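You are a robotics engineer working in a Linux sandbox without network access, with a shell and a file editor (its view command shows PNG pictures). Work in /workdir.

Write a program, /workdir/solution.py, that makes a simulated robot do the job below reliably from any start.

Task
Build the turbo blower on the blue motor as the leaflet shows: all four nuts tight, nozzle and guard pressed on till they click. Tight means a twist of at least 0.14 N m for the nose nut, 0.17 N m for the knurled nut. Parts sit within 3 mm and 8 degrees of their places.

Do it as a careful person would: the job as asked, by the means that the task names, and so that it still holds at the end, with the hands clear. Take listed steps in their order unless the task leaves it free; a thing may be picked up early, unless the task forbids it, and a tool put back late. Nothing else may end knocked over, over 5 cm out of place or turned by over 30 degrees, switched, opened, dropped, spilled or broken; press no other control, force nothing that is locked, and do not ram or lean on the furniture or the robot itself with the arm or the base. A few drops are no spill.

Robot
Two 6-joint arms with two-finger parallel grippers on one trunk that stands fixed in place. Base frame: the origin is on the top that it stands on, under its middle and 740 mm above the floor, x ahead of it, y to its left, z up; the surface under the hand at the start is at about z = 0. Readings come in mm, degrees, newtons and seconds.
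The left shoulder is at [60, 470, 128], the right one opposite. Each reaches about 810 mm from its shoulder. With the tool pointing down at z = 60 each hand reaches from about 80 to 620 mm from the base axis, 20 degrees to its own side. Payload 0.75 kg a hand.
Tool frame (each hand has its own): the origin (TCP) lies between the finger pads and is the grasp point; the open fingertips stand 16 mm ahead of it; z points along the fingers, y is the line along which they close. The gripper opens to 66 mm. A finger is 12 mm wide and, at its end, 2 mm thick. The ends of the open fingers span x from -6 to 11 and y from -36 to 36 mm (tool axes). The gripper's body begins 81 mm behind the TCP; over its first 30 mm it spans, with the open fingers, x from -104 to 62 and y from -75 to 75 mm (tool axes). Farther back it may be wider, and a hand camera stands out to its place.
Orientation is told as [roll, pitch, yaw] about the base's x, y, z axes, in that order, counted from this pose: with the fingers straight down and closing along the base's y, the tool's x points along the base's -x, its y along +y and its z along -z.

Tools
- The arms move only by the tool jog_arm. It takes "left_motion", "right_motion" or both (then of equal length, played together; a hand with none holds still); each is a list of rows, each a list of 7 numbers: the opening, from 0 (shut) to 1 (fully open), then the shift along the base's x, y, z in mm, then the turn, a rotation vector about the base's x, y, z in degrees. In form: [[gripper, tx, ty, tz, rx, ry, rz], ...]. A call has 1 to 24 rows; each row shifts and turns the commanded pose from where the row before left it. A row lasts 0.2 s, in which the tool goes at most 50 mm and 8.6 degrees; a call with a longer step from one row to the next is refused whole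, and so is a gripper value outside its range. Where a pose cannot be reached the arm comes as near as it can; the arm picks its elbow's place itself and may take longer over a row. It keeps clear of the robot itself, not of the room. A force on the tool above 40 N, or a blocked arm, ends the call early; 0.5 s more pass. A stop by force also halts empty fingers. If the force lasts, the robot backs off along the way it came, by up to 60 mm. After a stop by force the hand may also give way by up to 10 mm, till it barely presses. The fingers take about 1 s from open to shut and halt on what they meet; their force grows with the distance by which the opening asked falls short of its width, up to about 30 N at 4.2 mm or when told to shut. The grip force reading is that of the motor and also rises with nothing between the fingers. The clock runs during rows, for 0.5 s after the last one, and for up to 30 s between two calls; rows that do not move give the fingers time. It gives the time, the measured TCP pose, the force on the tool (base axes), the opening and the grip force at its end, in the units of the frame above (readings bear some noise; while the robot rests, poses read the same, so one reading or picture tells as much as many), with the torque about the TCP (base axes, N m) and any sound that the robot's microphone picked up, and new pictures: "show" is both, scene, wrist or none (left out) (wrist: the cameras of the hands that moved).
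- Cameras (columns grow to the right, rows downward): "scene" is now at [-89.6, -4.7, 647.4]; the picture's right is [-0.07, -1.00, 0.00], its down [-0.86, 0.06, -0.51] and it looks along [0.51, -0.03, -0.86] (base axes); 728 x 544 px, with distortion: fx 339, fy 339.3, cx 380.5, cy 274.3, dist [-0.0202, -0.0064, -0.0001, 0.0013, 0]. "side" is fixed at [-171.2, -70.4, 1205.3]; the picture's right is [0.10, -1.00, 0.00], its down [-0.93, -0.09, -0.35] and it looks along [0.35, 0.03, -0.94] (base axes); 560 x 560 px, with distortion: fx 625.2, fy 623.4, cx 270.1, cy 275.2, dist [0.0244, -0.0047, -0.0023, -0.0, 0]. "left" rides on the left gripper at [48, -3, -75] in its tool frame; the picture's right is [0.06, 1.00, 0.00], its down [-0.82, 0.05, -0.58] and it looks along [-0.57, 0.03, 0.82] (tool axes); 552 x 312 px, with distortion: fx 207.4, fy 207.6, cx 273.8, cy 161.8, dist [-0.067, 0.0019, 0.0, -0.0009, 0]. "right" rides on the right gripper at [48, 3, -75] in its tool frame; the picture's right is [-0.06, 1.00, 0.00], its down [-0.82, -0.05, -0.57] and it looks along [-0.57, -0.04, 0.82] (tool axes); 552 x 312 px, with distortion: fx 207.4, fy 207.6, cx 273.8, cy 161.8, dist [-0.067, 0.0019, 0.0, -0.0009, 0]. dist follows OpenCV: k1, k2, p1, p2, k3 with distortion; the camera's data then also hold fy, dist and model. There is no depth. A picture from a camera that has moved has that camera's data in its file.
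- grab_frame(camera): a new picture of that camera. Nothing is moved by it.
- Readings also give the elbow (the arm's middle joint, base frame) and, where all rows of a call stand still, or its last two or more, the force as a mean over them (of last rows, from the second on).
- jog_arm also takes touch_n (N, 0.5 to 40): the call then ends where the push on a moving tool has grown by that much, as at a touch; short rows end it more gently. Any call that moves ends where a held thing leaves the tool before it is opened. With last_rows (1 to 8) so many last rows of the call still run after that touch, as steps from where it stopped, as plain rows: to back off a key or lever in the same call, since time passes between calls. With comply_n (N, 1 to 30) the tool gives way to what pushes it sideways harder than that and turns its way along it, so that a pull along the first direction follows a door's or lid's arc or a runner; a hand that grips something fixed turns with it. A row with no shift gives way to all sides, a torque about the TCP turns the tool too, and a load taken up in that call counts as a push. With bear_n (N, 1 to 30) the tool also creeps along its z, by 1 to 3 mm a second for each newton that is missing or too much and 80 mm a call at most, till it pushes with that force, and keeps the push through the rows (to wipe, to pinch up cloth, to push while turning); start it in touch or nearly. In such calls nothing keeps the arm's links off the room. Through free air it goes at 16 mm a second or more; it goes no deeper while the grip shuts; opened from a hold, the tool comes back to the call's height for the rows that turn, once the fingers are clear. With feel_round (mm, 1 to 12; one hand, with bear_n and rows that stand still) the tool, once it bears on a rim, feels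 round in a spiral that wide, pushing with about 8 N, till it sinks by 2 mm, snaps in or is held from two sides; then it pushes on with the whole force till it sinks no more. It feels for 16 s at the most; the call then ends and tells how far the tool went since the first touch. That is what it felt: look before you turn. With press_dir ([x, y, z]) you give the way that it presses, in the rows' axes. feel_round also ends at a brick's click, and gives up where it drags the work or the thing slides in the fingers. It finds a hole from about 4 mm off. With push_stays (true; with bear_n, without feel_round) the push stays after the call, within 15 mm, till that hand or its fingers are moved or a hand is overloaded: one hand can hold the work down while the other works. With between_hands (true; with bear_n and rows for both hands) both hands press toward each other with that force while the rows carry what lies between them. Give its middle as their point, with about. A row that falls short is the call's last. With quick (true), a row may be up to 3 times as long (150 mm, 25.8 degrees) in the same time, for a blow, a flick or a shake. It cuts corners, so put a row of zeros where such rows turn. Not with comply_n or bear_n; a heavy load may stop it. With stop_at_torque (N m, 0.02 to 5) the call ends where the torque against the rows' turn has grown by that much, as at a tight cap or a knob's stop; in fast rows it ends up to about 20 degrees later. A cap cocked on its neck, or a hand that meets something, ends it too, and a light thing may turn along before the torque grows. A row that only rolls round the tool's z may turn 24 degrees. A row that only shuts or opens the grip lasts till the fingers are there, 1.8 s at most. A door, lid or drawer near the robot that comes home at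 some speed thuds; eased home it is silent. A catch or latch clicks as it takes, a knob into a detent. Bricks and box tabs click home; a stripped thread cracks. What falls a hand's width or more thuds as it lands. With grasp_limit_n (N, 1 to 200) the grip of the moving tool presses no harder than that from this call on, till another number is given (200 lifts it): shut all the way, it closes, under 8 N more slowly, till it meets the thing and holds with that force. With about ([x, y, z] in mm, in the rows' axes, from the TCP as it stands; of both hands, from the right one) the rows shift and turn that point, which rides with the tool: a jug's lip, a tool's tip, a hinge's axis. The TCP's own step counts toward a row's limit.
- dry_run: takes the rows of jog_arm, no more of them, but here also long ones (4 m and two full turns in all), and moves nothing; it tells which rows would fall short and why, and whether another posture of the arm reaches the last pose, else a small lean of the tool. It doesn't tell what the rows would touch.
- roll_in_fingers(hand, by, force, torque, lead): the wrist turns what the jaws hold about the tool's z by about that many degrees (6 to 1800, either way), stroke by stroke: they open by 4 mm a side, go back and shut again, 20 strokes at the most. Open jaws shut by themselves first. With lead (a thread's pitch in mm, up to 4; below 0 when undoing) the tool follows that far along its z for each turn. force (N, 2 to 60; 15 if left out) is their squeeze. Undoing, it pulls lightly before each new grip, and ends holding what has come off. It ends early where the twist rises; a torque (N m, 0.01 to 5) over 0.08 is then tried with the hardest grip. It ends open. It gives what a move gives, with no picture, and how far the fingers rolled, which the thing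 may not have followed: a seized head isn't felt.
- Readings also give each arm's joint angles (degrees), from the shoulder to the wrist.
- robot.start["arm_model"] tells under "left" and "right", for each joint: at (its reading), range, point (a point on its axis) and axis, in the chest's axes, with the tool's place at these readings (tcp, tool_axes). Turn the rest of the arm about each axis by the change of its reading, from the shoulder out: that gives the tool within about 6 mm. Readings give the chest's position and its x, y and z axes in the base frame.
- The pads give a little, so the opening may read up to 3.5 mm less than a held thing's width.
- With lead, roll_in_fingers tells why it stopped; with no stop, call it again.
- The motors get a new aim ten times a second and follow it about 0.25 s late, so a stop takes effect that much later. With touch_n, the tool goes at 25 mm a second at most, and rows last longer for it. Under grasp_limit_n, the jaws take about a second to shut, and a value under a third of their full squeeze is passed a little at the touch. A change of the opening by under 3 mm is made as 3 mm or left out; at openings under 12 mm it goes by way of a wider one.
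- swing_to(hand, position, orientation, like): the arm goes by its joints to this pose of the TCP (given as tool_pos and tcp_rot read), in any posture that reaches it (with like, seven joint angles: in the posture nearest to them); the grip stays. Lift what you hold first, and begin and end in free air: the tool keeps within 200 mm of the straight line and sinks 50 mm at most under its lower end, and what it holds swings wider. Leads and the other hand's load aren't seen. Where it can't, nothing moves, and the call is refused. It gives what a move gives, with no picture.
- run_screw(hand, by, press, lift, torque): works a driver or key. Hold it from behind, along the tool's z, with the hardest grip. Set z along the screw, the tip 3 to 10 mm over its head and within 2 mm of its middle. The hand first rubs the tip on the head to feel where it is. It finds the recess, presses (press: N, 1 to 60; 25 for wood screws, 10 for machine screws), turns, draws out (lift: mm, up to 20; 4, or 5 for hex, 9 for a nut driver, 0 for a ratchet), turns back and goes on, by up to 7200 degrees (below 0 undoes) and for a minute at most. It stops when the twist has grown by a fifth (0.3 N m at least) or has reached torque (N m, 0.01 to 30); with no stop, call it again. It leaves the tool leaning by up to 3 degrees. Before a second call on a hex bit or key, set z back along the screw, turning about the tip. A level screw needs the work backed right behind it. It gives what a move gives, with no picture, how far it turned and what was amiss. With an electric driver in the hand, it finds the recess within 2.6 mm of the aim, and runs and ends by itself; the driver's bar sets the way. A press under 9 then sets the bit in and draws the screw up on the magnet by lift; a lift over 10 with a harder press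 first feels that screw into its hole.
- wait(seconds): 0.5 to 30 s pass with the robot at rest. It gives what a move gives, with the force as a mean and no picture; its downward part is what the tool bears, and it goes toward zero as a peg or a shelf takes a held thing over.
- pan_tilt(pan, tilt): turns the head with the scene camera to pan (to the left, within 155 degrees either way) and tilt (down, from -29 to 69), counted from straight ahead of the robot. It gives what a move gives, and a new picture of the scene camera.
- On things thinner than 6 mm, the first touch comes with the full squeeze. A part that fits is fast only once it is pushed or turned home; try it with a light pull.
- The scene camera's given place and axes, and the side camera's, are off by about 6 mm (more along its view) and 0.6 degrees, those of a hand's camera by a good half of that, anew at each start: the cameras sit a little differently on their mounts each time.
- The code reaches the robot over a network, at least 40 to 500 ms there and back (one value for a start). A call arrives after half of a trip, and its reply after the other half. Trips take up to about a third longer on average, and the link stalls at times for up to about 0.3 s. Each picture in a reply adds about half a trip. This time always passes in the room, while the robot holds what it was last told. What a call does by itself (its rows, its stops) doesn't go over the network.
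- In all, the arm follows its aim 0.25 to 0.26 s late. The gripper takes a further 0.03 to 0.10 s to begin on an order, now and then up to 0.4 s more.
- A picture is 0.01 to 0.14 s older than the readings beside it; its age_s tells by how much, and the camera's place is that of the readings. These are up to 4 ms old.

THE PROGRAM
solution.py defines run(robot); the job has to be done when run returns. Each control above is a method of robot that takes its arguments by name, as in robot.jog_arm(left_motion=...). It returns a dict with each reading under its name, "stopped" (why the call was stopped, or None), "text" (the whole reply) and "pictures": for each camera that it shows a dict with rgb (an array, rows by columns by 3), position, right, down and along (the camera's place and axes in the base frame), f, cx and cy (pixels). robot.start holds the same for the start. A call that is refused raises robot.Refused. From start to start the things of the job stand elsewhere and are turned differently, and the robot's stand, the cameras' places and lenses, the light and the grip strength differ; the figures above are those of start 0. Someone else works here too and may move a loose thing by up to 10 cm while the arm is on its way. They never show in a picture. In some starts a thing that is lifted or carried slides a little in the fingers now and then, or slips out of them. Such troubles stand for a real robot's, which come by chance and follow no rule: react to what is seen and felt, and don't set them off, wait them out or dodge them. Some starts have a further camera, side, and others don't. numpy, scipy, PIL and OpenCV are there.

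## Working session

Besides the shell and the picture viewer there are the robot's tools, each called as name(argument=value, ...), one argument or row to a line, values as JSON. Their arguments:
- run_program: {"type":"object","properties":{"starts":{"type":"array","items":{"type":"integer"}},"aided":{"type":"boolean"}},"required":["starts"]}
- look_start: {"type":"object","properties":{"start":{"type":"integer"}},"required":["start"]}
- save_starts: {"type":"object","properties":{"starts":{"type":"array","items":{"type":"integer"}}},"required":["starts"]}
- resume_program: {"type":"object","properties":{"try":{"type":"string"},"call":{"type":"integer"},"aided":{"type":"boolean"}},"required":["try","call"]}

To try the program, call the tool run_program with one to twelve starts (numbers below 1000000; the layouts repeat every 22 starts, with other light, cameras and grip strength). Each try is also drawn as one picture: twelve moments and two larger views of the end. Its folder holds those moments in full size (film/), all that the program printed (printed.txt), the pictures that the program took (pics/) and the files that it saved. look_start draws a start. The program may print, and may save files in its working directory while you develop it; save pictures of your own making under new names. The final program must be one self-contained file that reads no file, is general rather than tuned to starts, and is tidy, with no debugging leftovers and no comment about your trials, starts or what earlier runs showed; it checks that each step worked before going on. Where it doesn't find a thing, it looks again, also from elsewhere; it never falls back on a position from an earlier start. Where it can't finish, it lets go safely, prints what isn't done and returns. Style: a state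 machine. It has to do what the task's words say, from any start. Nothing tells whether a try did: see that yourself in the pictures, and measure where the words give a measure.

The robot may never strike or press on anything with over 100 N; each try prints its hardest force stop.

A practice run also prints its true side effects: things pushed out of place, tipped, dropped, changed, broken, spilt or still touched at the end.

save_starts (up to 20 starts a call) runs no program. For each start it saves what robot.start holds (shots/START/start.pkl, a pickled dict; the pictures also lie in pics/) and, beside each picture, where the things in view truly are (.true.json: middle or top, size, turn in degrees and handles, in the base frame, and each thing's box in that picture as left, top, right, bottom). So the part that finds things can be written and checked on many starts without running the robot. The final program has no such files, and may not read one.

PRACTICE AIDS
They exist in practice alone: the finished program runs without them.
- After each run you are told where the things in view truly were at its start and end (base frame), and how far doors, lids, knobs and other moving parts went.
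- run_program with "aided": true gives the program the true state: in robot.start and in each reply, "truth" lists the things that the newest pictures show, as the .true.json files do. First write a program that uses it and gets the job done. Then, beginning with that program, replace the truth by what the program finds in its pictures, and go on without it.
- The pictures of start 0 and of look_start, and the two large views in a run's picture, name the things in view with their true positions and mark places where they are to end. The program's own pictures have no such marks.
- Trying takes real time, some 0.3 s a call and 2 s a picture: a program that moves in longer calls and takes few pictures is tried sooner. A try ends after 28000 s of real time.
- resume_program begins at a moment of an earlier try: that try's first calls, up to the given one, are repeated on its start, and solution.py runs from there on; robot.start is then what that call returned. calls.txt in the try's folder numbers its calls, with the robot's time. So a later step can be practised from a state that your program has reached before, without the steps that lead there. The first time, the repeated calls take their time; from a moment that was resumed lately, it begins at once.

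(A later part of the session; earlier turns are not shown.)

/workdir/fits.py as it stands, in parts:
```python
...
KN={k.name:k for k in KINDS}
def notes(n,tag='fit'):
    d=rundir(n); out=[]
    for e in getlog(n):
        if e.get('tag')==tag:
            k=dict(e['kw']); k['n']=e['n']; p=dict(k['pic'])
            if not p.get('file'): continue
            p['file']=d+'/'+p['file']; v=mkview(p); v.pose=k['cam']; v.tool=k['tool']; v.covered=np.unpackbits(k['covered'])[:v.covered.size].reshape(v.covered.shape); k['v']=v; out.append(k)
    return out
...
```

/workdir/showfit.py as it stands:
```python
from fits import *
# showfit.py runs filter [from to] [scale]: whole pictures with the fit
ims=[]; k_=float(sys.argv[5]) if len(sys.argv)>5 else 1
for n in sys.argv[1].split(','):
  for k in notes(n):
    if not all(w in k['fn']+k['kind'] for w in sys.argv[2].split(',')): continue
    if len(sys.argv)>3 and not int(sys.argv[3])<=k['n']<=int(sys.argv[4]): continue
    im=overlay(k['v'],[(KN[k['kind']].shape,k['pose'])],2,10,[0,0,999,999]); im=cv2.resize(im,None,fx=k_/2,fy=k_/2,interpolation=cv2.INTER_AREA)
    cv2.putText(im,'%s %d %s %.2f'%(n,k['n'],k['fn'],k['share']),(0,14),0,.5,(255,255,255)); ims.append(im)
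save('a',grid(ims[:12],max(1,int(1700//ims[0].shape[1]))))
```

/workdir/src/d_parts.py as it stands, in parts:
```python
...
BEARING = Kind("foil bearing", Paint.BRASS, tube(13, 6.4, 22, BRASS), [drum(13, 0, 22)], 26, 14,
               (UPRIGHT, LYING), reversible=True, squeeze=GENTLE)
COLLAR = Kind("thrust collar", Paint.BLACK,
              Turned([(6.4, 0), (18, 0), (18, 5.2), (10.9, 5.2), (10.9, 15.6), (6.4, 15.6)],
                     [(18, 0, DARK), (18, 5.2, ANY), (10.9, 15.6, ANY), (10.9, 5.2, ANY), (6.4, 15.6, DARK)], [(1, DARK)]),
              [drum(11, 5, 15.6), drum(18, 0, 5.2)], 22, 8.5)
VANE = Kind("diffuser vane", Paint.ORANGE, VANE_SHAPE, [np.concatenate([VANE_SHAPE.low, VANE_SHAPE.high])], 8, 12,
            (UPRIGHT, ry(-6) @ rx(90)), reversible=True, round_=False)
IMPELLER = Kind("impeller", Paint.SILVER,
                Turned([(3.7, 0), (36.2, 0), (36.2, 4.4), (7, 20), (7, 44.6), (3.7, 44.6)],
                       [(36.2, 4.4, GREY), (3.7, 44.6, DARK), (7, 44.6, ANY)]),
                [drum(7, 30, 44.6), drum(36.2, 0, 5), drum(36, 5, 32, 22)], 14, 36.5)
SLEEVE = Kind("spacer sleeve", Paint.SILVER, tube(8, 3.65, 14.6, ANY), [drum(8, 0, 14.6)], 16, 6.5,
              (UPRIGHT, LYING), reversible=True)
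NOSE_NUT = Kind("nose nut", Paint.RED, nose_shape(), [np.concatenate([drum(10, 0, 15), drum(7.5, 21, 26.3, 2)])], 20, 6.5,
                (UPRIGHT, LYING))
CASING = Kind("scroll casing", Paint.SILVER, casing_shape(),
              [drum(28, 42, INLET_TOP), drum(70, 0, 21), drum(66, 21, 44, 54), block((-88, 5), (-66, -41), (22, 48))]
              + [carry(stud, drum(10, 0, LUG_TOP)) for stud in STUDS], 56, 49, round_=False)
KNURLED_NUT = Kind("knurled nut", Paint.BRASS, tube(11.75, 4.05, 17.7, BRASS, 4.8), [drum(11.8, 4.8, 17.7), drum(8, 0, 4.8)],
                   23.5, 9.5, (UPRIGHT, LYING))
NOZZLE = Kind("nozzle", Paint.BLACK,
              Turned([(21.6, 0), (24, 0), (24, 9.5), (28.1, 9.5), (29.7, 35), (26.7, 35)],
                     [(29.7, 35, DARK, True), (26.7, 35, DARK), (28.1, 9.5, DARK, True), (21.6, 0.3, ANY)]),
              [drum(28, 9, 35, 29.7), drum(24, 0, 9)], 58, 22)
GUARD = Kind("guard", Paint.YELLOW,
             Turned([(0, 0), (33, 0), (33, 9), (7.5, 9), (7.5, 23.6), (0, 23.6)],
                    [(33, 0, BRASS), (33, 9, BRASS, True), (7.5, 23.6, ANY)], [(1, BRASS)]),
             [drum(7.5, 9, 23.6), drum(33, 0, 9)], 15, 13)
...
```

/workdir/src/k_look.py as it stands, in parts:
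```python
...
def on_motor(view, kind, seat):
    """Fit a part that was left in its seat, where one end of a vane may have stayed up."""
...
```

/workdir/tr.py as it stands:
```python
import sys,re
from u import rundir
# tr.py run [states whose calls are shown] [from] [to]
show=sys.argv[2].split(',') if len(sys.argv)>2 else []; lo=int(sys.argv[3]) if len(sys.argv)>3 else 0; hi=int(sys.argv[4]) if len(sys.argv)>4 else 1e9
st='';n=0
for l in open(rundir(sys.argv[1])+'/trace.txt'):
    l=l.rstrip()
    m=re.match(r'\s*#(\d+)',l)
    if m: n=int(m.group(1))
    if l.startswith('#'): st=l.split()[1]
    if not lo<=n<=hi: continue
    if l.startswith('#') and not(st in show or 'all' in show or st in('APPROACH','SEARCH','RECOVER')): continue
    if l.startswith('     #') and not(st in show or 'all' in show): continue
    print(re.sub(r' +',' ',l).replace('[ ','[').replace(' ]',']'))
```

```bash
cd /workdir; cat src/j_find.py; cat fits.py; python showfit.py 36_10 on_motor 50 56 1.5
```

```text
# ---------------------------------------------------------------- finding the loose parts by their paint and outline

LIKENESS = {  # for a part of each paint, how much a pixel of each paint speaks for it
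    Paint.SILVER: (-0.7, -0.12, 1, 0.6, -0.5, -0.3, -0.2, -0.5),
    Paint.BLACK: (-0.8, -0.12, 0.1, 1, -0.5, -0.5, -0.5, -0.5),
    Paint.RED: (-1, -0.12, -0.2, -0.2, 1, 0.3, -0.5, -0.5),
    Paint.ORANGE: (-1, -0.12, -0.2, 0.1, 0.3, 1, 0.3, -0.5),
    Paint.BRASS: (-1, -0.12, 0.5, 0.3, -0.5, 0.1, 1, 0.5),
    Paint.YELLOW: (-0.3, -0.12, -0.3, 0, -0.5, 0.2, 0.7, 1)}
GREYS = (Paint.SILVER, Paint.BLACK)
BORDER = 5


def silhouette(view, kind, frame):
    """How much of each pixel a part covers, in a piece of the picture with a border; and that piece's first pixel."""
    mirrors_the_bench = kind is SLEEVE and frame[2, 2] > 0.9
    outlines = [view.pixels(carry(frame, hull)) for hull in ([drum(7.6, 14, 14.6)] if mirrors_the_bench else kind.hulls)]
    corner = np.floor(np.concatenate(outlines).min(0)).astype(int) - BORDER
    size = np.ceil(np.concatenate(outlines).max(0)).astype(int) - corner + BORDER + 1
    fine = np.zeros(3 * size[::-1], np.float32)
    for outline in outlines:
        cv2.fillConvexPoly(fine, cv2.convexHull(np.rint(3 * (outline - corner) + 1).astype(np.int32)), 1)
    return cv2.resize(fine, tuple(size), interpolation=cv2.INTER_AREA), corner


def window(paint, corner, shape):
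    """A piece of a picture's paints; what lies outside the picture is hidden."""
    return cv2.warpAffine(paint, np.array([[1.0, 0, -corner[0]], [0, 1, -corner[1]]]), tuple(map(int, shape[::-1])),
                          flags=cv2.INTER_NEAREST, borderValue=int(Paint.HIDDEN))


def best_cover(view, paint, kind, frame, reach):
    """Shift a part by up to so many pixels till it best covers its own paint: the score and the pose."""
    mask, corner = silhouette(view, kind, frame)
    evidence = np.float32(LIKENESS[kind.paint])[window(paint, corner - reach, np.add(mask.shape, 2 * reach))]
    sums = cv2.matchTemplate(evidence, mask, cv2.TM_CCORR)
    offset = np.argwhere(sums >= sums.max() - 0.01)
    offset = offset[len(offset) // 2][::-1] - reach
    middle = carry(frame, kind.middle)
    return sums.max(), shift(*view.on_level(view.pixels(middle) + offset, middle[2])[0] - middle) @ frame


def covers(view, paint, kind, rest, pixel, reach, level):
    """A part that rests in one way near a pixel, at all its turns: scores and poses, the best first."""
    spot = view.on_level(pixel, level + carry(kind.resting(rest), kind.middle)[2])[0]
    yaws = range(0, 360, 360 if kind.round and rest is UPRIGHT else 15)
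    odds = 1 if rest is UPRIGHT or kind is NOSE_NUT else 0.95 if kind is VANE else 0.7
    guesses = [best_cover(view, paint, kind, shift(z=level) @ kind.resting(rz(yaw) @ rest, *spot[:2]), reach) for yaw in yaws]
    guesses = [best_cover(view, paint, kind, frame, 4) for _, frame in sorted(guesses, key=lambda guess: -guess[0])[:6]]
    return sorted([(odds * score, frame) for score, frame in guesses], key=lambda guess: -guess[0])


def best_part(view, paint, kinds, blob, level):
    """The part that best explains a blob of pixels."""
    centre, half = blob.mean(0), np.ptp(blob, axis=0).max() / 2
    best, most = None, 0
    for kind, rest in [(kind, rest) for kind in kinds for rest in kind.rests]:
        size = kind.radius * view.scale(view.on_level(centre, level + kind.height / 2)[0])
        if 0.06 * size ** 2 < len(blob) < 25 * size ** 2 and size < 260:
            reach = int(np.clip(half - size, 0, 90) + 0.8 * size + 2)
            score, frame = covers(view, paint, kind, rest, centre, reach, level)[0]
            if score > most:
                best, most = Thing(kind, frame, level), score
    return best


class Looks:
    """What a picture has of a thing: the share of it in sight, how well its paint fills that, the share of bare bench
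    in it and around it, and the contrast there."""

    def __init__(self, view, paint, thing):
        mask, corner = silhouette(view, thing.kind, thing.pose)
        piece = window(paint, corner, mask.shape)
        near, far = (cv2.dilate(mask, np.ones((2 * by + 1,) * 2)) > 0.5 * mask.max() for by in (1, BORDER - 1))
        seen = mask * (piece != Paint.HIDDEN)
        self.shown = seen.sum() / mask.sum()
        self.fill = (np.take(LIKENESS[thing.kind.paint], piece) * seen).sum() / (seen.sum() + 1e-6)
        self.bare = mask[piece == Paint.BENCH].sum() / mask.sum()
        self.apart = np.mean(piece[far & ~near] == Paint.BENCH)
        light = window(view.colour[..., 1], corner, mask.shape)[near & (piece != Paint.HIDDEN)]
        self.contrast = np.ptp(np.log(np.percentile(light, (4, 96)) + 0.03)) if light.size else 0.0
        if thing.kind.paint in GREYS:
            self.credible = self.shown > 0.55 and self.apart > 0.55 and self.fill > 0.35 and self.contrast > 0.4
            self.credible &= np.mean(piece[mask > 0.5] >= Paint.RED) < 0.15
        else:
            self.credible = self.shown > 0.25 and self.apart > 0.2 and self.fill > 0.55


def sight_parts(view, paint, level=0.0):
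    """The parts that rest on a level, from a picture's paints in which all that is not loose is hidden."""
    paint, blobs, things = paint.copy(), [], []
    for own in LIKENESS:
        count, labels, stats, centres = cv2.connectedComponentsWithStats((paint == own).astype(np.uint8))
        scales = view.scale(view.on_level(centres, level + 10))
        blobs += [(area, own, np.argwhere(labels == i)[:, ::-1]) for i, area in enumerate(stats[:, 4] / scales ** 2)
                  if i and stats[i, 4] > 5 and 35 < area < 40000 and scales[i] > 0.3]
    for _, own, blob in sorted(blobs, key=lambda entry: (entry[1] in GREYS and entry[0] < 900, -entry[0])):
        kinds = [kind for kind in KINDS if LIKENESS[kind.paint][own] >= 0.5 or {own, kind.paint} == set(GREYS)]
        least = max(5, 0.15 * len(blob))
        while len(blob := blob[paint[blob[:, 1], blob[:, 0]] == own]) > least:
            thing = best_part(view, paint, kinds, blob, level)
            looks = thing and Looks(view, paint, thing)
            if not thing or not looks.credible:
                break
            thing.clarity = view.scale(thing.middle) * looks.shown ** 2
            things.append(thing)
            paint[view.cover(thing.hulls, 2, onto=0 * view.covered) > 0] = Paint.HIDDEN
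    return things


def find_white(view, paint, length, depth, open_behind):
    """A white strip that lies roughly along y with the bench around it, or with none behind it: a score and its pose."""
    step, rim = 2.5, 16
    places = np.stack(np.meshgrid(np.arange(150, 720, step), np.arange(-400, 700, step), 6.0, indexing="ij"), -1)[:, :, 0]
    laid = cv2.remap(paint, view.pixels(places).astype(np.float32), None, cv2.INTER_NEAREST, borderValue=int(Paint.HIDDEN))
    rows, columns = int(0.3 * length / step), int((length / 2 + 2 * rim) / step)
    evidence = np.pad(np.float32((-1, 0, 1, 0, 0, 0, 0, 0))[laid], [(rows, rows), (columns, columns)])
    local = step * np.moveaxis(np.mgrid[-rows:rows + 1, -columns:columns + 1], 0, -1)
    finds = []
    for yaw in np.arange(-24.0, 25):
        x, y = np.moveaxis(local @ rz(yaw)[:2, :2], -1, 0)
        inside = (np.abs(x) < depth / 2) & (np.abs(y) < length / 2)
        near = (x > -depth / 2 - rim) & (x < depth / 2 + rim * (not open_behind)) & (np.abs(y) < length / 2 + rim)
        sums = cv2.matchTemplate(evidence, np.float32(2 * inside - 1) * near, cv2.TM_CCORR) / near.sum()
        finds.append((sums.max(), pose(rz(yaw), places[np.unravel_index(sums.argmax(), sums.shape)] * (1, 1, 0))))
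    return max(finds, key=lambda find: find[0])


def doubt_of(thing):
    """How many mm off a thing's place may be."""
    return 7 + min(3 / (thing.clarity + 1e-6), 12) + 0.1 * thing.kind.radius


def bench_paints(room, view):
    """A picture's paints with all hidden that cannot be a loose part on the bench."""
    paint = paints(view.colour)
    rows, columns = paint.shape
    x, y, _ = view.on_level(np.mgrid[2:columns:4, 2:rows:4].T.reshape(-1, 2), 15).T
    beyond = ((x < -72) | (x > 680) | (np.abs(y) > 640)).reshape(len(range(2, rows, 4)), -1)
    hidden = cv2.resize(beyond.astype(np.uint8), (columns, rows), interpolation=cv2.INTER_NEAREST) | view.covered
    hidden = view.cover(room.screens(), 2, onto=hidden)
    behind = view.cover(room.fixtures(), 2, onto=hidden)
    paint[(hidden > 0) | ((behind > 0) & (paint < Paint.RED))] = Paint.HIDDEN
    return paint


def plate_paints(room, view):
    """The same for the motor's plate, whose grey counts as the ground."""
    paint = paints(view.colour)
    paint[paint < Paint.RED] = Paint.BENCH
    over = view.cover([carry(room.motor, drum(PLATE_RADIUS - 2, 0, 12))], 0, onto=0 * view.covered)
    paint[(over == 0) | (view.cover([hull for thing in room.built for hull in thing.hulls], 4) > 0)] = Paint.HIDDEN
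    return paint


def level_paints(room, view, level):
    return plate_paints(room, view) if level else bench_paints(room, view)


def furnish(room, view):
    """Find the leaflet and the rack in a picture from the head."""
    paint = paints(view.colour)
    paint[view.cover(ROBOT_HULLS + [carry(room.motor, hull) for hull in MOTOR_HULLS + SPIKE_HULLS], 1) > 0] = Paint.HIDDEN
    leaflet_score, strip = find_white(view, paint, 420, 30, True)
    room.leaflet = strip @ shift(-12)
    paint[view.cover([carry(room.leaflet, LEAFLET_HULL)], 2) > 0] = Paint.HIDDEN
    rack_score, room.rack = find_white(view, paint, 250, 50, False)
    return min(leaflet_score, rack_score) > 0.55


def renew(view, paint, old, new):
    """Take over a new sighting of a known part, but keep the way it lies unless the picture speaks against that."""
    score, frame = best_cover(view, paint, old.kind, old.pose, int((doubt_of(old) + doubt_of(new)) * view.scale(old.middle)))
    same = new.kind is old.kind and score > 0.97 * best_cover(view, paint, new.kind, new.pose, 1)[0]
    old.kind, old.pose, old.clarity = new.kind, frame if same else new.pose, new.clarity


def vanished(view, paint, thing):
    scale = view.scale(thing.middle)
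    if not (0.35 < scale < 4 and view.shows(view.pixels(thing.middle))):
        return False
    ghost = Thing(thing.kind, best_cover(view, paint, thing.kind, thing.pose, int(doubt_of(thing) * scale))[1])
    return Looks(view, paint, ghost).bare > (0.35 if thing.kind is CASING else 0.8)


def take_stock(room, view, level=0.0):
    """Bring the list of the loose parts on a level up to date from a picture; return its paints."""
    paint = level_paints(room, view, level)
    unmatched, fresh = [thing for thing in room.loose if thing.level == level], []
    for new in sorted(sight_parts(view, paint, level), key=lambda thing: -thing.kind.radius):
        alike = [old for old in unmatched if old.kind.paint is new.kind.paint and abs(old.kind.radius - new.kind.radius) < 3]
        old = min(alike, key=lambda old: norm(old.middle - new.middle), default=None)
        if old and norm(old.middle - new.middle) < max(doubt_of(old) + doubt_of(new), 1.4 * new.kind.radius):
            unmatched.remove(old)
            if new.clarity > 0.8 * old.clarity or norm(old.middle - new.middle) > doubt_of(new):
                renew(view, paint, old, new)
        elif new.clarity > 0.05:
            fresh.append(new)
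    room.loose = [thing for thing in room.loose if thing not in unmatched or not vanished(view, paint, thing)]
    for new in fresh:
        larger = [hull for old in room.loose if old.kind.radius > new.kind.radius + 3 and
                  (LIKENESS[old.kind.paint][new.kind.paint] >= 0.5 or {old.kind.paint, new.kind.paint} <= set(GREYS))
                  for hull in old.hulls]
        twin = any(old.kind.paint is new.kind.paint and norm(old.middle - new.middle) < 14 for old in room.loose)
        if not twin and view.shows(view.pixels(new.middle), view.cover(larger, int(8 * view.scale(new.middle)), 0 * view.covered)):
            room.loose.append(new)
    return paint


def lookout(arms, room, points, worths, reaches, without=None, side=np.zeros(3)):
    """The arm and the tool's pose from which a hand's camera sees the most of these points, by their worth,
    and sees them from the given side or its opposite."""
    points = points[np.random.default_rng(0).choice(len(points), 100, p=worths / worths.sum())]
    solids, choices = room.solids(without), [Choice()]
    for arm in arms:
        tools = looking_at(arm, room.solids(), np.tile(points, (20, 1)), reaches, 1.5, 28)[:160]
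        if len(tools):
            cameras, lens = tools @ arm.mount, arm.first_view
            local = placed(np.linalg.inv(cameras), points)
            seen = lens.shows(lens.lens(local)) & (local[..., 2] > 40) & (norm(local) < 1.3 * reaches[1])
            seen = seen * np.clip(sight_gaps(solids, points, cameras[:, None, :3, 3]) / 6, 0, 1)
            aslant = np.minimum(np.abs(unit(cameras[:, :3, 3] - points.mean(0)) @ side), 0.62)
            costs = (arm.strain(tools) / 20 + (tilt_of(tools) / 200) ** 2 + remoteness(tools, arm.tool) / 4000
                     - seen.mean(1) - aslant)
            choices.append(Choice(costs.min(), arm, tools[costs.argmin()]))
    if min(choices).arm is None:
        raise Blocked("no hand can look there")
    return min(choices)
from dv import *
import sys
KN={k.name:k for k in KINDS}
def notes(n,tag='fit'):
    d=rundir(n); out=[]
    for e in getlog(n):
        if e.get('tag')==tag:
            k=dict(e['kw']); k['n']=e['n']; p=dict(k['pic'])
            if not p.get('file'): continue
            p['file']=d+'/'+p['file']; v=mkview(p); v.pose=k['cam']; v.tool=k['tool']; v.covered=np.unpackbits(k['covered'])[:v.covered.size].reshape(v.covered.shape); k['v']=v; out.append(k)
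    return out
if __name__=='__main__':
    ims=[]
    for n in sys.argv[1].split(','):
      for k in notes(n):
        if len(sys.argv)>2 and not all(w in k['fn']+k['kind'] for w in sys.argv[2].split(',')): continue
        if len(sys.argv)>3 and not int(sys.argv[3])<=k['n']<=int(sys.argv[4]): continue
        im=fitsize(overlay(k['v'],[(KN[k['kind']].shape,k['pose'])],5,10),330,330); cv2.putText(im,'%d %.2f'%(k['n'],k['share']),(0,14),0,.5,(255,255,255)); ims.append(im)
    save('a',grid(ims[:20],5))
```

View /workdir/v/a.png

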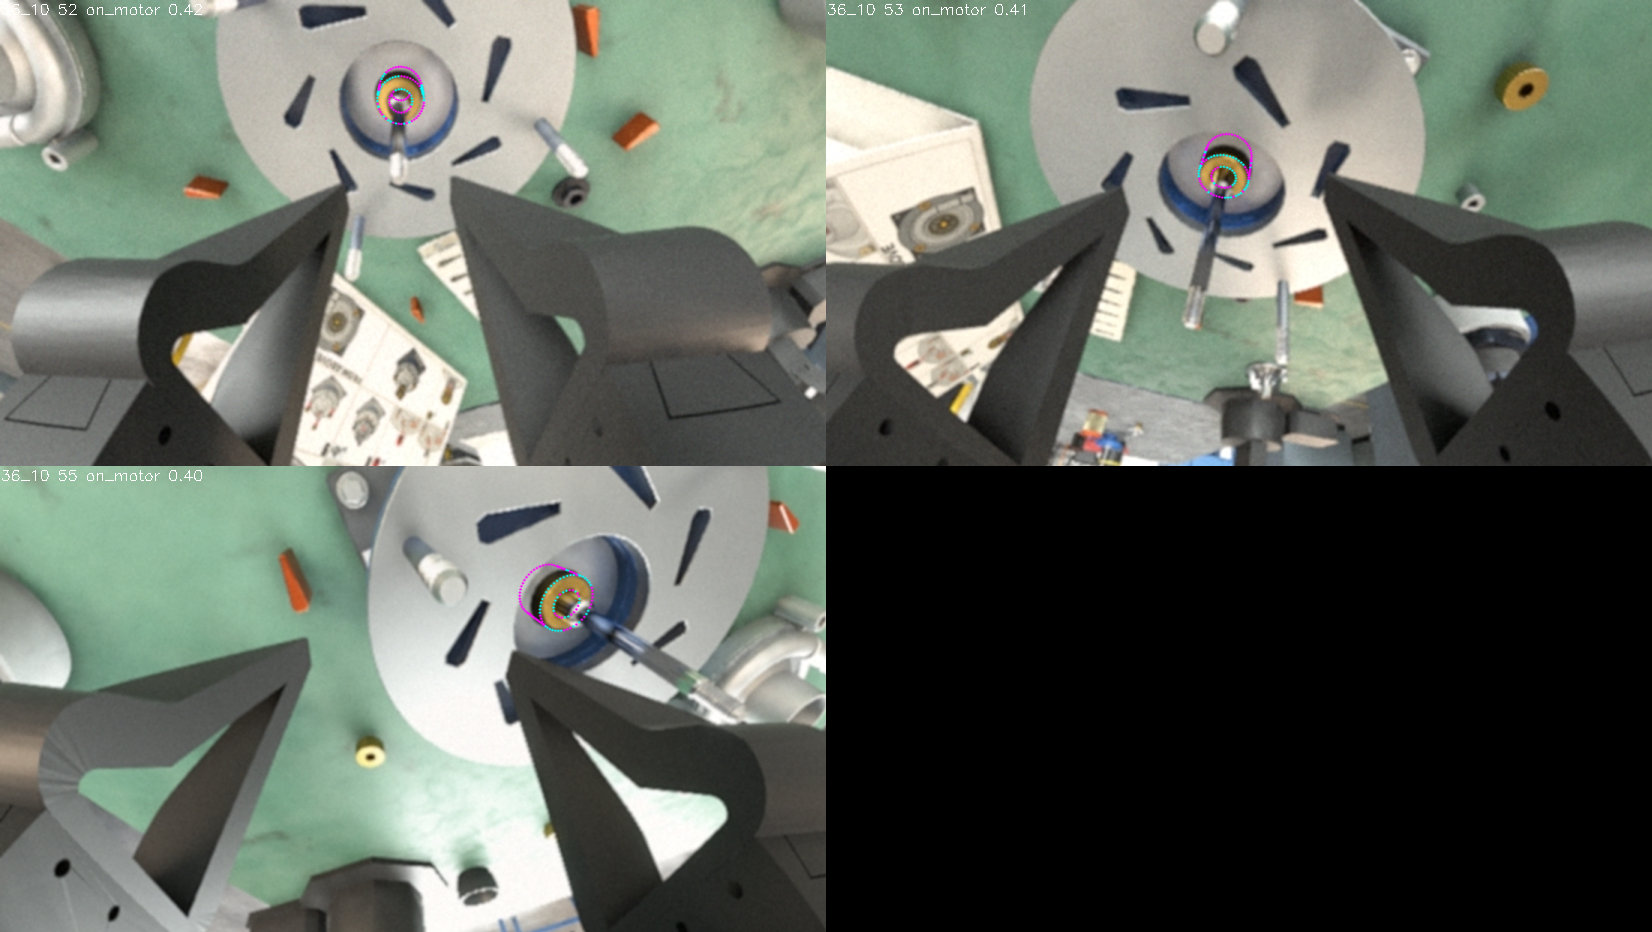

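```bash
cd /workdir; cat dv.py | head -40; cat devtail.py; cat devtruth.py | head -50; cat ed.py
```

```text
import glob as _g
from ef import *
import ef as _ef
for _f in sorted(_g.glob('/workdir/src/[a-y]_*.py')): exec(compile(open(_f).read(),_f,'exec'))
def mkview(p): rgb(p); return View(p)
def overlay(v,items,k=4,pad=12,box=None,covered=None):
    im=up((np.clip(v.colour,0,1)*255).astype(np.uint8),k); A=[]
    for shape,T in items:
        tc=inv(v.pose)@T; e=shape.edges(inv(tc)[:3,3]); at,n=e.in_picture(v,tc); ok=v.shows(at,covered); A.append(at)
        if ok.sum():
            o,f=find_steps(v,at,n,e.cue,1.5); good=f&(abs(o)<.8)
            draw(im,at[ok&good],k,(0,255,255),1); draw(im,at[ok&~good],k,(255,0,255),1)
    if box is None:
        A=np.vstack(A); box=[*(A.min(0)-pad),*(A.max(0)+pad)]
    b=np.clip(np.array(box),0,[v.colour.shape[1]-1,v.colour.shape[0]-1]*2).astype(int)*k
    return im[b[1]:max(b[3],b[1]+4),b[0]:max(b[2],b[0]+4)]
def fitsize(im,w,h):
    s=min(w/im.shape[1],h/im.shape[0]); return cv2.resize(im,(max(1,int(im.shape[1]*s)),max(1,int(im.shape[0]*s))),interpolation=cv2.INTER_AREA if s<1 else cv2.INTER_CUBIC)
def search_xy(v,shape,T,half,step,covered=None,yaws=(0,)):
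    a=np.arange(-half,half+.01,step); best=(-9,None)
    for y in yaws:
        U=T.copy(); U[:3,:3]=rz(y)@T[:3,:3]; e=shape.edges(carry(inv(U),v.pose[:3,3])); e=e[::max(1,len(e.points)//70)]
        F=np.array([shift(x,y)@U for x in a for y in a]); s=edge_scores(v,e,F,covered)
        if s.max()>best[0]: best=(s.max(),F[s.argmax()])
    return best
import pickle, traceback, io, os, time
np.set_printoptions(precision=1,suppress=True,linewidth=200)
_G=globals()
def _named():
    d={}
    for k,v in list(_G.items()):
        if isinstance(v,type) and v.__module__==_G.get('__name__') or isinstance(v,Kind): d[id(v)]=('g',k)
    for i,s in enumerate(STEPS):
        d.setdefault(id(s),('s',i))
        for j,x in enumerate(s.seats): d.setdefault(id(x),('seat',(i,j)))
    for s in State: d[id(s)]=('e',s.name)
    return d
class _P(pickle.Pickler):
    def persistent_id(s,o):
        if o is s.robot: return ('r',0)
        if isinstance(o,np.ndarray) and o.ndim==3 and o.size>1e5: return ('none',0)
        return s.names.get(id(o))
class _U(pickle.Unpickler):
    def persistent_load(s,p):
        return {'g':lambda:_G[p[1]],'s':lambda:STEPS[p[1]],'seat':lambda:STEPS[p[1][0]].seats[p[1][1]],'e':lambda:State[p[1]],'r':lambda:s.robot,'none':lambda:None}[p[0]]()
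def dump_state(b,f):
    import gzip
    with gzip.open(f,'wb',1) as h: p=_P(h); p.robot=b.robot; p.names=_named(); p.dump({k:v for k,v in b.__dict__.items() if not callable(v) or k=='robot'})
def load_state(b,f):
    import gzip
    with gzip.open(f,'rb') as h: u=_U(h); u.robot=b.robot; b.__dict__.update(u.load())
LOG=None
_view_init=View.__init__
def _vi(s,p): _view_init(s,p); s.pic={k:v for k,v in p.items() if k!='rgb'}
View.__init__=_vi
def _true(kind,at,gate=60):
    T=[x for x in LOG.truth if TRUE_NAMES.get(x['name']) is kind and norm(np.array(x['centre'][:2])-at[:2])<gate]
    if not T: return ''
    x=min(T,key=lambda x:norm(np.array(x['centre'])-at)); return 'TRUE c%s z%s yaw %.0f tilt %.0f'%(np.array(x['centre']),np.array(x['foot_top_z']),x['yaw'],x['tilt'])
_depth=[0]
def _logged_fit(name):
    f=_G[name]
    def g(view,*a,**k):
        _depth[0]+=1
        try: r=f(view,*a,**k)
        finally: _depth[0]-=1
        if _depth[0] or not LOG: return r
        if name=='examine': kind,fit=r; ref=a[1].pose
        else: kind,fit=a[0],r; ref=view.tool@a[1] if name=='in_hand' else a[1]
        LOG.note('fit',fn=name,kind=kind.name,pic=view.pic,cam=view.pose,tool=getattr(view,'tool',None),pose=fit.pose,share=fit.share,count=fit.count,ref=ref,covered=np.packbits(view.covered),truth=LOG.truth,both=[(x.pose,x.share) for x in getattr(fit,'both',())])
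        both=getattr(fit,'both',None); mid=carry(fit.pose,kind.middle)
        print('   %s %s share %.2f n %d seen %.2f'%(name,kind.name,fit.share,fit.count,fit.seen),untwist(inv(ref)@fit.pose),'near %.2f far %.2f %s'%(both[0].share,both[1].share,untwist(inv(ref)@both[1].pose)) if both else '','at',mid,_true(kind,mid))
        return r
    _G[name]=g
for _n in ('sharpen','in_hand','examine','on_motor'): _logged_fit(_n)
_stock=take_stock
def take_stock(room,view,level=0.0):
    before=list(room.loose); r=_stock(room,view,level); sh=lambda t:'%s%s%s'%(t.kind.name.split()[-1],'' if t.upright else '~',t.middle[:2].round().astype(int))
    d=['+'+sh(t) for t in room.loose if t not in before]+['-'+sh(t) for t in before if t not in room.loose]
    if d: print('   stock',view.pic.get('file'),*d)
    return r
_send=Arm.send
def _s(arm,rows,look=False,**o):
    try: return _send(arm,rows,look,**o)
    finally:
        b=BUILDER; extra=''
        if b.hold is not None and b.arm is arm and b.choice is not None and b.state.name not in('GRASP',): extra='rel %s'%untwist(inv(b.choice.part)@arm.tool@b.hold)
        elif b.state.name=='GRASP': extra='rel %s'%untwist(inv(b.choice.tool)@arm.tool)
        elif b.state.name=='PRESS': extra='tips %s tilt %.0f'%(carry(inv(b.choice.part)@arm.tool,(3.5,0,16)),tilt_of(arm.tool))
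        elif b.state.name=='TIGHTEN': extra='tips %s tw %.2f rolled %.0f'%(carry(inv(b.choice.part)@arm.tool,(1,0,14)),arm.twist,arm.rolled)
        else: extra='at %s'%arm.tool[:3,3].round()
        r=arm.reply
        print('     #%d %s rows %d w %.1f gf %.0f F %s %s %s %s'%(LOG.n,arm.side[0],len(rows),arm.width,r[arm.side+'_grip_force'],np.round(r[arm.side+'_contact_force']),extra,o or '',(r['stopped'] or '').replace('; the commanded pose is now the measured one','')[:150]),r.get('heard') or '',r.get('the %s tool went since the first touch'%arm.side,''))
Arm.send=_s
def run(robot):
    global LOG,BUILDER
    import sys
    out=sys.stdout; sys.stdout=open('trace.txt','w',buffering=1)
    LOG=robot=Logged(robot); b=BUILDER=Dev.__new__(Dev); troubles=[]
    if CFG.get('ckpt'):
        b.robot=robot; load_state(b,CFG['ckpt']); robot.n=CFG['call']
        for a in b.arms: a.read(robot.start)
    else: b.__init__(robot)
    try:
        while b.state is not State.DONE:
            dump_state(b,'ck_%04d_%s.pkl'%(robot.n,b.state.name))
            print('#%d %s %s left %d cpu %.0f'%(robot.n,b.state.name,b.step.kind.name if b.steps else '',len(b.steps),time.process_time()))
            if b.stop(): break
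            n=b.setbacks; b.state=b.one() if hasattr(b,'one') else b.advance()
            if b.setbacks>n: print('!!',b.trouble); troubles.append('#%d %s'%(robot.n,b.trouble[:40]))
    except Exception:
        traceback.print_exc(file=sys.stdout); traceback.print_exc(limit=-2,file=out)
    sys.stdout=out; print('end',b.state.name,'left',len(b.steps),'built',len(b.room.built),'calls',robot.n,troubles[:5],len(troubles))
TRUE_NAMES={'foil bearing':BEARING,'thrust collar':COLLAR,'small impeller':IMPELLER,'spacer sleeve':SLEEVE,'diffuser vane':VANE,'scroll casing':CASING,'nose nut':NOSE_NUT,'knurled nut':KNURLED_NUT,'inlet nozzle':NOZZLE,'inlet guard':GUARD}
def true_thing(t):
    k=TRUE_NAMES[t['name']]; x,y,z=t['centre']; yaw=t['yaw']
    if k is CASING: x,y=t['handles'][0][:2]; yaw+=90
    if t['tilt']>45 and t['tilt']<135: R=rz(yaw)@k.rests[-1]
    else: R=rz(yaw)
    T=k.resting(R,x,y); T[2,3]+=t['foot_top_z'][0] if t['foot_top_z'][0]>3 or t['foot_top_z'][0]<-3 else 0
    return Thing(k,T,3)
def sub(f,a,b):
    f='/workdir/'+f; s=open(f).read(); assert s.count(a)==1,(f,s.count(a),a); open(f,'w').write(s.replace(a,b))
def between(f,a,b,new):
    f='/workdir/'+f; s=open(f).read(); i=s.index(a); j=s.index(b,i+1) if b else len(s); open(f,'w').write(s[:i]+new+s[j:])
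```

```bash
cd /workdir; cat > om.py <<'E'
from fits import *
import collections
# on_motor: positives and negatives (pictures of earlier steps) by kind
runs=['36_%d'%i for i in (0,1,3,4,5,6,7,8,9,10,11,12)]
order=[BEARING,COLLAR,VANE,IMPELLER,SLEEVE,NOSE_NUT,CASING,KNURLED_NUT,NOZZLE,GUARD]
P=collections.defaultdict(list); N=collections.defaultdict(list)
for r in runs:
    ks=notes(r); om=[k for k in ks if k['fn']=='on_motor']
    first={}
    for k in om:
        kind=KN[k['kind']]
        if kind is VANE: continue
        first.setdefault(kind,k)
        f=on_motor(k['v'],kind,k['ref']); P[kind.name].append((round(f.share,2),r,k['n']))
    for kind,k in first.items():
        prev=[q for q in om if order.index(KN[q['kind']])==order.index(kind)-1][-2:]
        for q in prev:
            f=on_motor(q['v'],kind,k['ref'])
            if f.seen>.5: N[kind.name].append(round(f.share,2))
for k in P: print(k,'pos',[float(x[0]) for x in sorted(P[k])[:10]],len(P[k]),sorted(P[k])[0][1:],'neg',[float(x) for x in sorted(N[k])[::-1][:8]])
E
python om.py
```

```text
foil bearing pos [0.4, 0.41, 0.42, 0.45, 0.49, 0.51, 0.51, 0.51, 0.51, 0.51] 25 ('36_10', 55) neg []
thrust collar pos [0.65, 0.74, 0.79, 0.8, 0.8, 0.81, 0.81, 0.83, 0.86, 0.86] 11 ('36_6', 94) neg [0.52, 0.51, 0.44, 0.43, 0.42, 0.42, 0.4, 0.39]
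impeller pos [0.73, 0.78, 0.8, 0.81, 0.82, 0.83, 0.83, 0.85] 8 ('36_0', 341) neg [0.42, 0.36, 0.29, 0.28, 0.28, 0.24, 0.24, 0.23]
spacer sleeve pos [0.53, 0.54, 0.57, 0.57, 0.58, 0.59, 0.62, 0.63] 8 ('36_0', 359) neg [0.62, 0.54, 0.49, 0.44, 0.42, 0.42, 0.42, 0.38]
nose nut pos [0.7, 0.77, 0.8, 0.82, 0.87, 0.88, 0.9, 0.98] 8 ('36_5', 587) neg [0.05, 0.02, 0.0, 0.0, 0.0, 0.0, 0.0, 0.0]
scroll casing pos [0.73, 0.73, 0.77, 0.78, 0.79, 0.8, 0.81, 0.82] 8 ('36_11', 437) neg [0.24, 0.2, 0.2, 0.18, 0.16, 0.14, 0.14]
knurled nut pos [0.19, 0.25, 0.25, 0.53, 0.55, 0.61, 0.62, 0.62, 0.65, 0.7] 31 ('36_5', 854) neg [0.19, 0.18, 0.15, 0.11, 0.06]
nozzle pos [0.78, 0.8, 0.83, 0.85, 0.85, 0.87, 0.88, 0.88, 0.88, 0.9] 14 ('36_4', 691) neg [0.2]
guard pos [0.8, 0.8, 0.82, 0.82, 0.82, 0.85, 0.86, 0.87, 0.87, 0.88] 14 ('36_0', 756) neg [0.11, 0.11, 0.06, 0.06, 0.06, 0.06, 0.05, 0.04]
```

```bash
cd /workdir; grep -n '!!' runs/036_start5/trace.txt; python tr.py 36_5 all 600 640 | cut -c1-230 | head -70
```

```text
299:!! stopped in row 6 (left hand): the force on the tool passed its limit at 40 N (the readings are from after the stop); the commanded pose is now the measured one
447:!! the vane does not go into its slot
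857:!! stopped in row 8 (right hand): the held thing left the tool; the commanded pose is now the measured one
1017:!! the knurled nut is not on its thread
1112:!! stopped in row 6 (left hand): the held thing left the tool; the commanded pose is now the measured one
1144:!! the left arm does not come to its aim
1156:!! the knurled nut is not in its seat
1316:!! the knurled nut does not get tight
1440:!! the knurled nut does not get tight
1524:!! the left arm does not come to its aim
1644:!! the knurled nut does not get tight
1771:!! the knurled nut does not get tight
 #600 r rows 2 w 57.0 gf 33 F [-11. -18. -15.] rel [-0.4 0.9 77.6 0.2 -0. 0.1]
 #601 r rows 2 w 57.0 gf 33 F [16. 28. 8.] rel [-0.5 -0.8 76.1 -0.1 0.3 0.]
 #602 r rows 2 w 57.0 gf 33 F [-13. -21. -15.] rel [0.4 0.4 80.2 0.4 0.1 0.]
 #603 r rows 2 w 57.0 gf 33 F [17. 29. 8.] rel [-0.5 -0.3 72.4 0. 0.4 -0.1]
 #604 r rows 2 w 57.0 gf 33 F [-13. -21. -15.] rel [0.2 0.7 79.4 0.5 0.1 0.]
 #605 r rows 9 w 57.0 gf 33 F [16. 29. 6.] rel [1. 0.5 60.7 0.1 0.4 -0.2]
 in_hand scroll casing share 0.70 n 213 seen 0.86 [-0. 0.1 0. 0.1 0. -0.] near 0.70 far 0.70 [-0. 0.1 0. 0.1 0. -0.] at [326.3 -0.6 179.5] TRUE c[317. -9. 181.] z[144. 218.] yaw -90 tilt 1
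 #606 r rows 15 w 57.0 gf 32 F [11. 19. 6.] rel [1. 1.4 -0.6 0.6 0.2 -0.1]
 in_hand scroll casing share 0.64 n 195 seen 0.86 [-0.2 -0.8 0.1 -0.9 0.2 0.] near 0.64 far 0.65 [-0.3 -0.7 0.2 -0.9 0.3 0.] at [326.3 -0.3 118.1] TRUE c[317. -8. 119.] z[84. 155.] yaw -90 tilt 0
#606 RELEASE scroll casing left 6 cpu 72
 #607 r rows 3 w 63.8 gf 0 F [-1. -1. -4.] at [327. -6. 147.]
 #608 r rows 5 w 63.8 gf 0 F [-11. -16. -8.] at [327. -6. 190.]
#608 CHECK scroll casing left 6 cpu 72
 #609 r rows 1 w 63.8 gf 0 F [-9. -13. -7.] at [327. -6. 191.]
 on_motor scroll casing share 0.79 n 305 seen 0.94 [0.4 -0.1 -1.5 -0.5 -0.1 -0.] near 0.79 far 0.80 [0.4 -0.1 -1.6 -0.5 -0.1 -0.1] at [326. -0.5 117.5] TRUE c[317. -8. 119.] z[84. 154.] yaw -90 tilt 0
#609 NEXT knurled nut left 5 cpu 72
#610 APPROACH knurled nut left 5 cpu 74
 #611 r rows 23 w 36.1 gf 0 F [1. 1. 7.] at [167. -242. 79.]
 examine knurled nut share 0.86 n 87 seen 1.00 [-0.8 0. -0.4 0. 0. -0.] at [167.1 -240.8 8.5] TRUE c[162. -240. 9.] z[0. 18.] yaw 98 tilt 0
#611 GRASP knurled nut left 5 cpu 75
 #612 r rows 6 w 36.1 gf 0 F [0. 0. 8.] rel [0.2 -2. -13.2 0.3 -0.1 -0.1]
 sharpen knurled nut share 0.86 n 85 seen 1.00 [0.4 0.2 -0.3 0. 0. 0.] at [167.4 -240.7 8.2] TRUE c[162. -240. 9.] z[0. 18.] yaw 98 tilt 0
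 #613 r rows 2 w 36.1 gf 0 F [-5. -11. -1.] rel [-0.6 2. -13.6 0.2 0. 0.]
 #614 r rows 2 w 36.1 gf 0 F [6. 11. -4.] rel [0.2 -0.1 -14.8 -0.1 -0.1 0.]
 #615 r rows 4 w 36.1 gf 0 F [-0. 2. 7.] rel [-0.2 -1.4 0.6 0.5 0.1 0.1]
 #616 r rows 3 w 22.8 gf 33 F [1. 0. 10.] rel [-0.1 -1.7 1. 0.5 0.1 0.1]
 #617 r rows 2 w 22.8 gf 34 F [-1. 2. -12.] rel [-0.1 -0.3 -5.5 -0.1 -0. -0.]
 #618 r rows 8 w 0.0 gf 26 F [2. -1. 0.] rel [-1.3 -0.4 -55.9 -0.2 -0.1 -0.1] stopped in row 8 (right hand): the held thing left the tool
!! stopped in row 8 (right hand): the held thing left the tool; the commanded pose is now the measured one
#618 RECOVER knurled nut left 5 cpu 75
 #620 r rows 3 w 0.0 gf 26 F [-1. -1. -3.] rel [1.4 0. 57.2 0.8 -0.2 0.3]
 #621 r rows 3 w 36.1 gf 0 F [2. 4. 1.] at [169. -241. 81.]
#621 NEXT knurled nut left 5 cpu 75
#622 APPROACH knurled nut left 5 cpu 77
 #623 r rows 20 w 36.1 gf 0 F [5. 4. 5.] at [479. -41. 77.]
 examine knurled nut share 0.89 n 63 seen 1.00 [-0.9 -0. -0.5 -0. -0. -0.] at [472.2 -17.9 8.3] TRUE c[467. -16. 9.] z[0. 18.] yaw 15 tilt 0
#623 GRASP knurled nut left 5 cpu 77
 #624 r rows 6 w 36.1 gf 0 F [4. 2. 6.] rel [0.4 0.2 -16.2 -0.2 0. -0.2]
 sharpen knurled nut share 0.79 n 56 seen 1.00 [0.3 -0.1 -0.7 0. -0. -0.] at [472.5 -18. 7.6] TRUE c[467. -16. 9.] z[0. 18.] yaw 15 tilt 0
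 #625 r rows 4 w 36.1 gf 0 F [-19. -18. 1.] rel [-1.5 -1.4 0.9 0.4 -0.3 -0.1]
 #626 r rows 2 w 36.1 gf 0 F [-23. -20. -0.] rel [1.1 1.9 -0.7 0.1 -0. -0.3]
 #627 r rows 2 w 36.1 gf 0 F [26. 22. -2.] rel [-3. -1.1 6.8 0.4 -0.4 0.2]
 #628 r rows 2 w 36.1 gf 0 F [-6. -5. -6.] rel [-0.3 -0.5 1.6 0.5 -0.3 0.1]
 #629 r rows 3 w 22.8 gf 33 F [3. 1. 0.] rel [0.2 -0.6 1.1 0.5 -0.3 0.]
 #630 r rows 2 w 22.8 gf 33 F [-0. 0. -9.] rel [2. -0.9 -3.9 0.7 -0.4 -0.1]
 #631 r rows 8 w 22.8 gf 33 F [-1. 1. -9.] rel [1.6 0.3 -55.2 0.4 -0.4 0.]
 in_hand knurled nut share 0.68 n 63 seen 1.00 [0.1 0.4 -0.3 -0.3 -0. 0.] near 0.68 far 0.73 [0.1 0.4 -0.7 -0.4 -0.3 0.3] at [477.1 -35.6 61.] TRUE c[471. -34. 63.] z[54. 72.] yaw 15 tilt 0
#631 CARRY knurled nut left 5 cpu 78
 #632 r rows 12 w 22.8 gf 33 F [15. 7. -4.] rel [-0.7 -0.6 22.6 -0.2 0.3 0.]
 in_hand knurled nut share 0.71 n 55 seen 1.00 [0. -0. -0.4 -0.1 -0. -0.] near 0.71 far 0.70 [0.2 -1.1 -1.1 -3.8 -0.6 -0.4] at [418.9 -241.1 30.6] TRUE c[414. -239. 32.] z[23. 41.] yaw 15 tilt 0
#632 SET_DOWN knurled nut left 5 cpu 78
 #633 r rows 4 w 22.8 gf 34 F [2. 2. 6.] rel [-0.6 -0.8 3.1 -0.1 -0. 0.2]
 #634 r rows 5 w 22.8 gf 33 F [2. -1. 13.] rel [-0.5 -0.5 -0.4 0.1 -0.1 0.1]
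 #635 r rows 3 w 35.7 gf 0 F [-2. -1. 5.] rel [-1.6 -0.9 -4.4 -0.1 0.4 0.1]
 #636 r rows 8 w 35.7 gf 0 F [-1. 1. -9.] at [427. -263. 73.]
#636 APPROACH knurled nut left 5 cpu 78
 #637 r rows 8 w 35.7 gf 0 F [-0. -1. -8.] at [420. -247. 80.]
 examine knurled nut share 0.90 n 92 seen 1.00 [-0.1 -0.1 -0.8 0. 0. 0.] at [419. -240.8 8.1] TRUE c[414. -239. 9.] z[0. 18.] yaw 15 tilt 0
#637 GRASP knurled nut left 5 cpu 79
 #638 r rows 6 w 35.7 gf 0 F [2. -0. 6.] rel [-0.5 -0.5 -13.9 0.2 -0.3 -0.]
 sharpen knurled nut share 0.76 n 77 seen 1.00 [0. -0.5 -0.1 0. 0. -0.] at [419. -241.3 8.] TRUE c[414. -239. 9.] z[0. 18.] yaw 15 tilt 0
 #639 r rows 4 w 35.7 gf 0 F [3. 1. 6.] rel [-0.1 -1.2 1.2 0.2 -0.1 -0.2]
 #640 r rows 3 w 22.8 gf 33 F [0. -1. 7.] rel [-0.5 -1.1 1.7 0.1 -0.2 -0.2]
```

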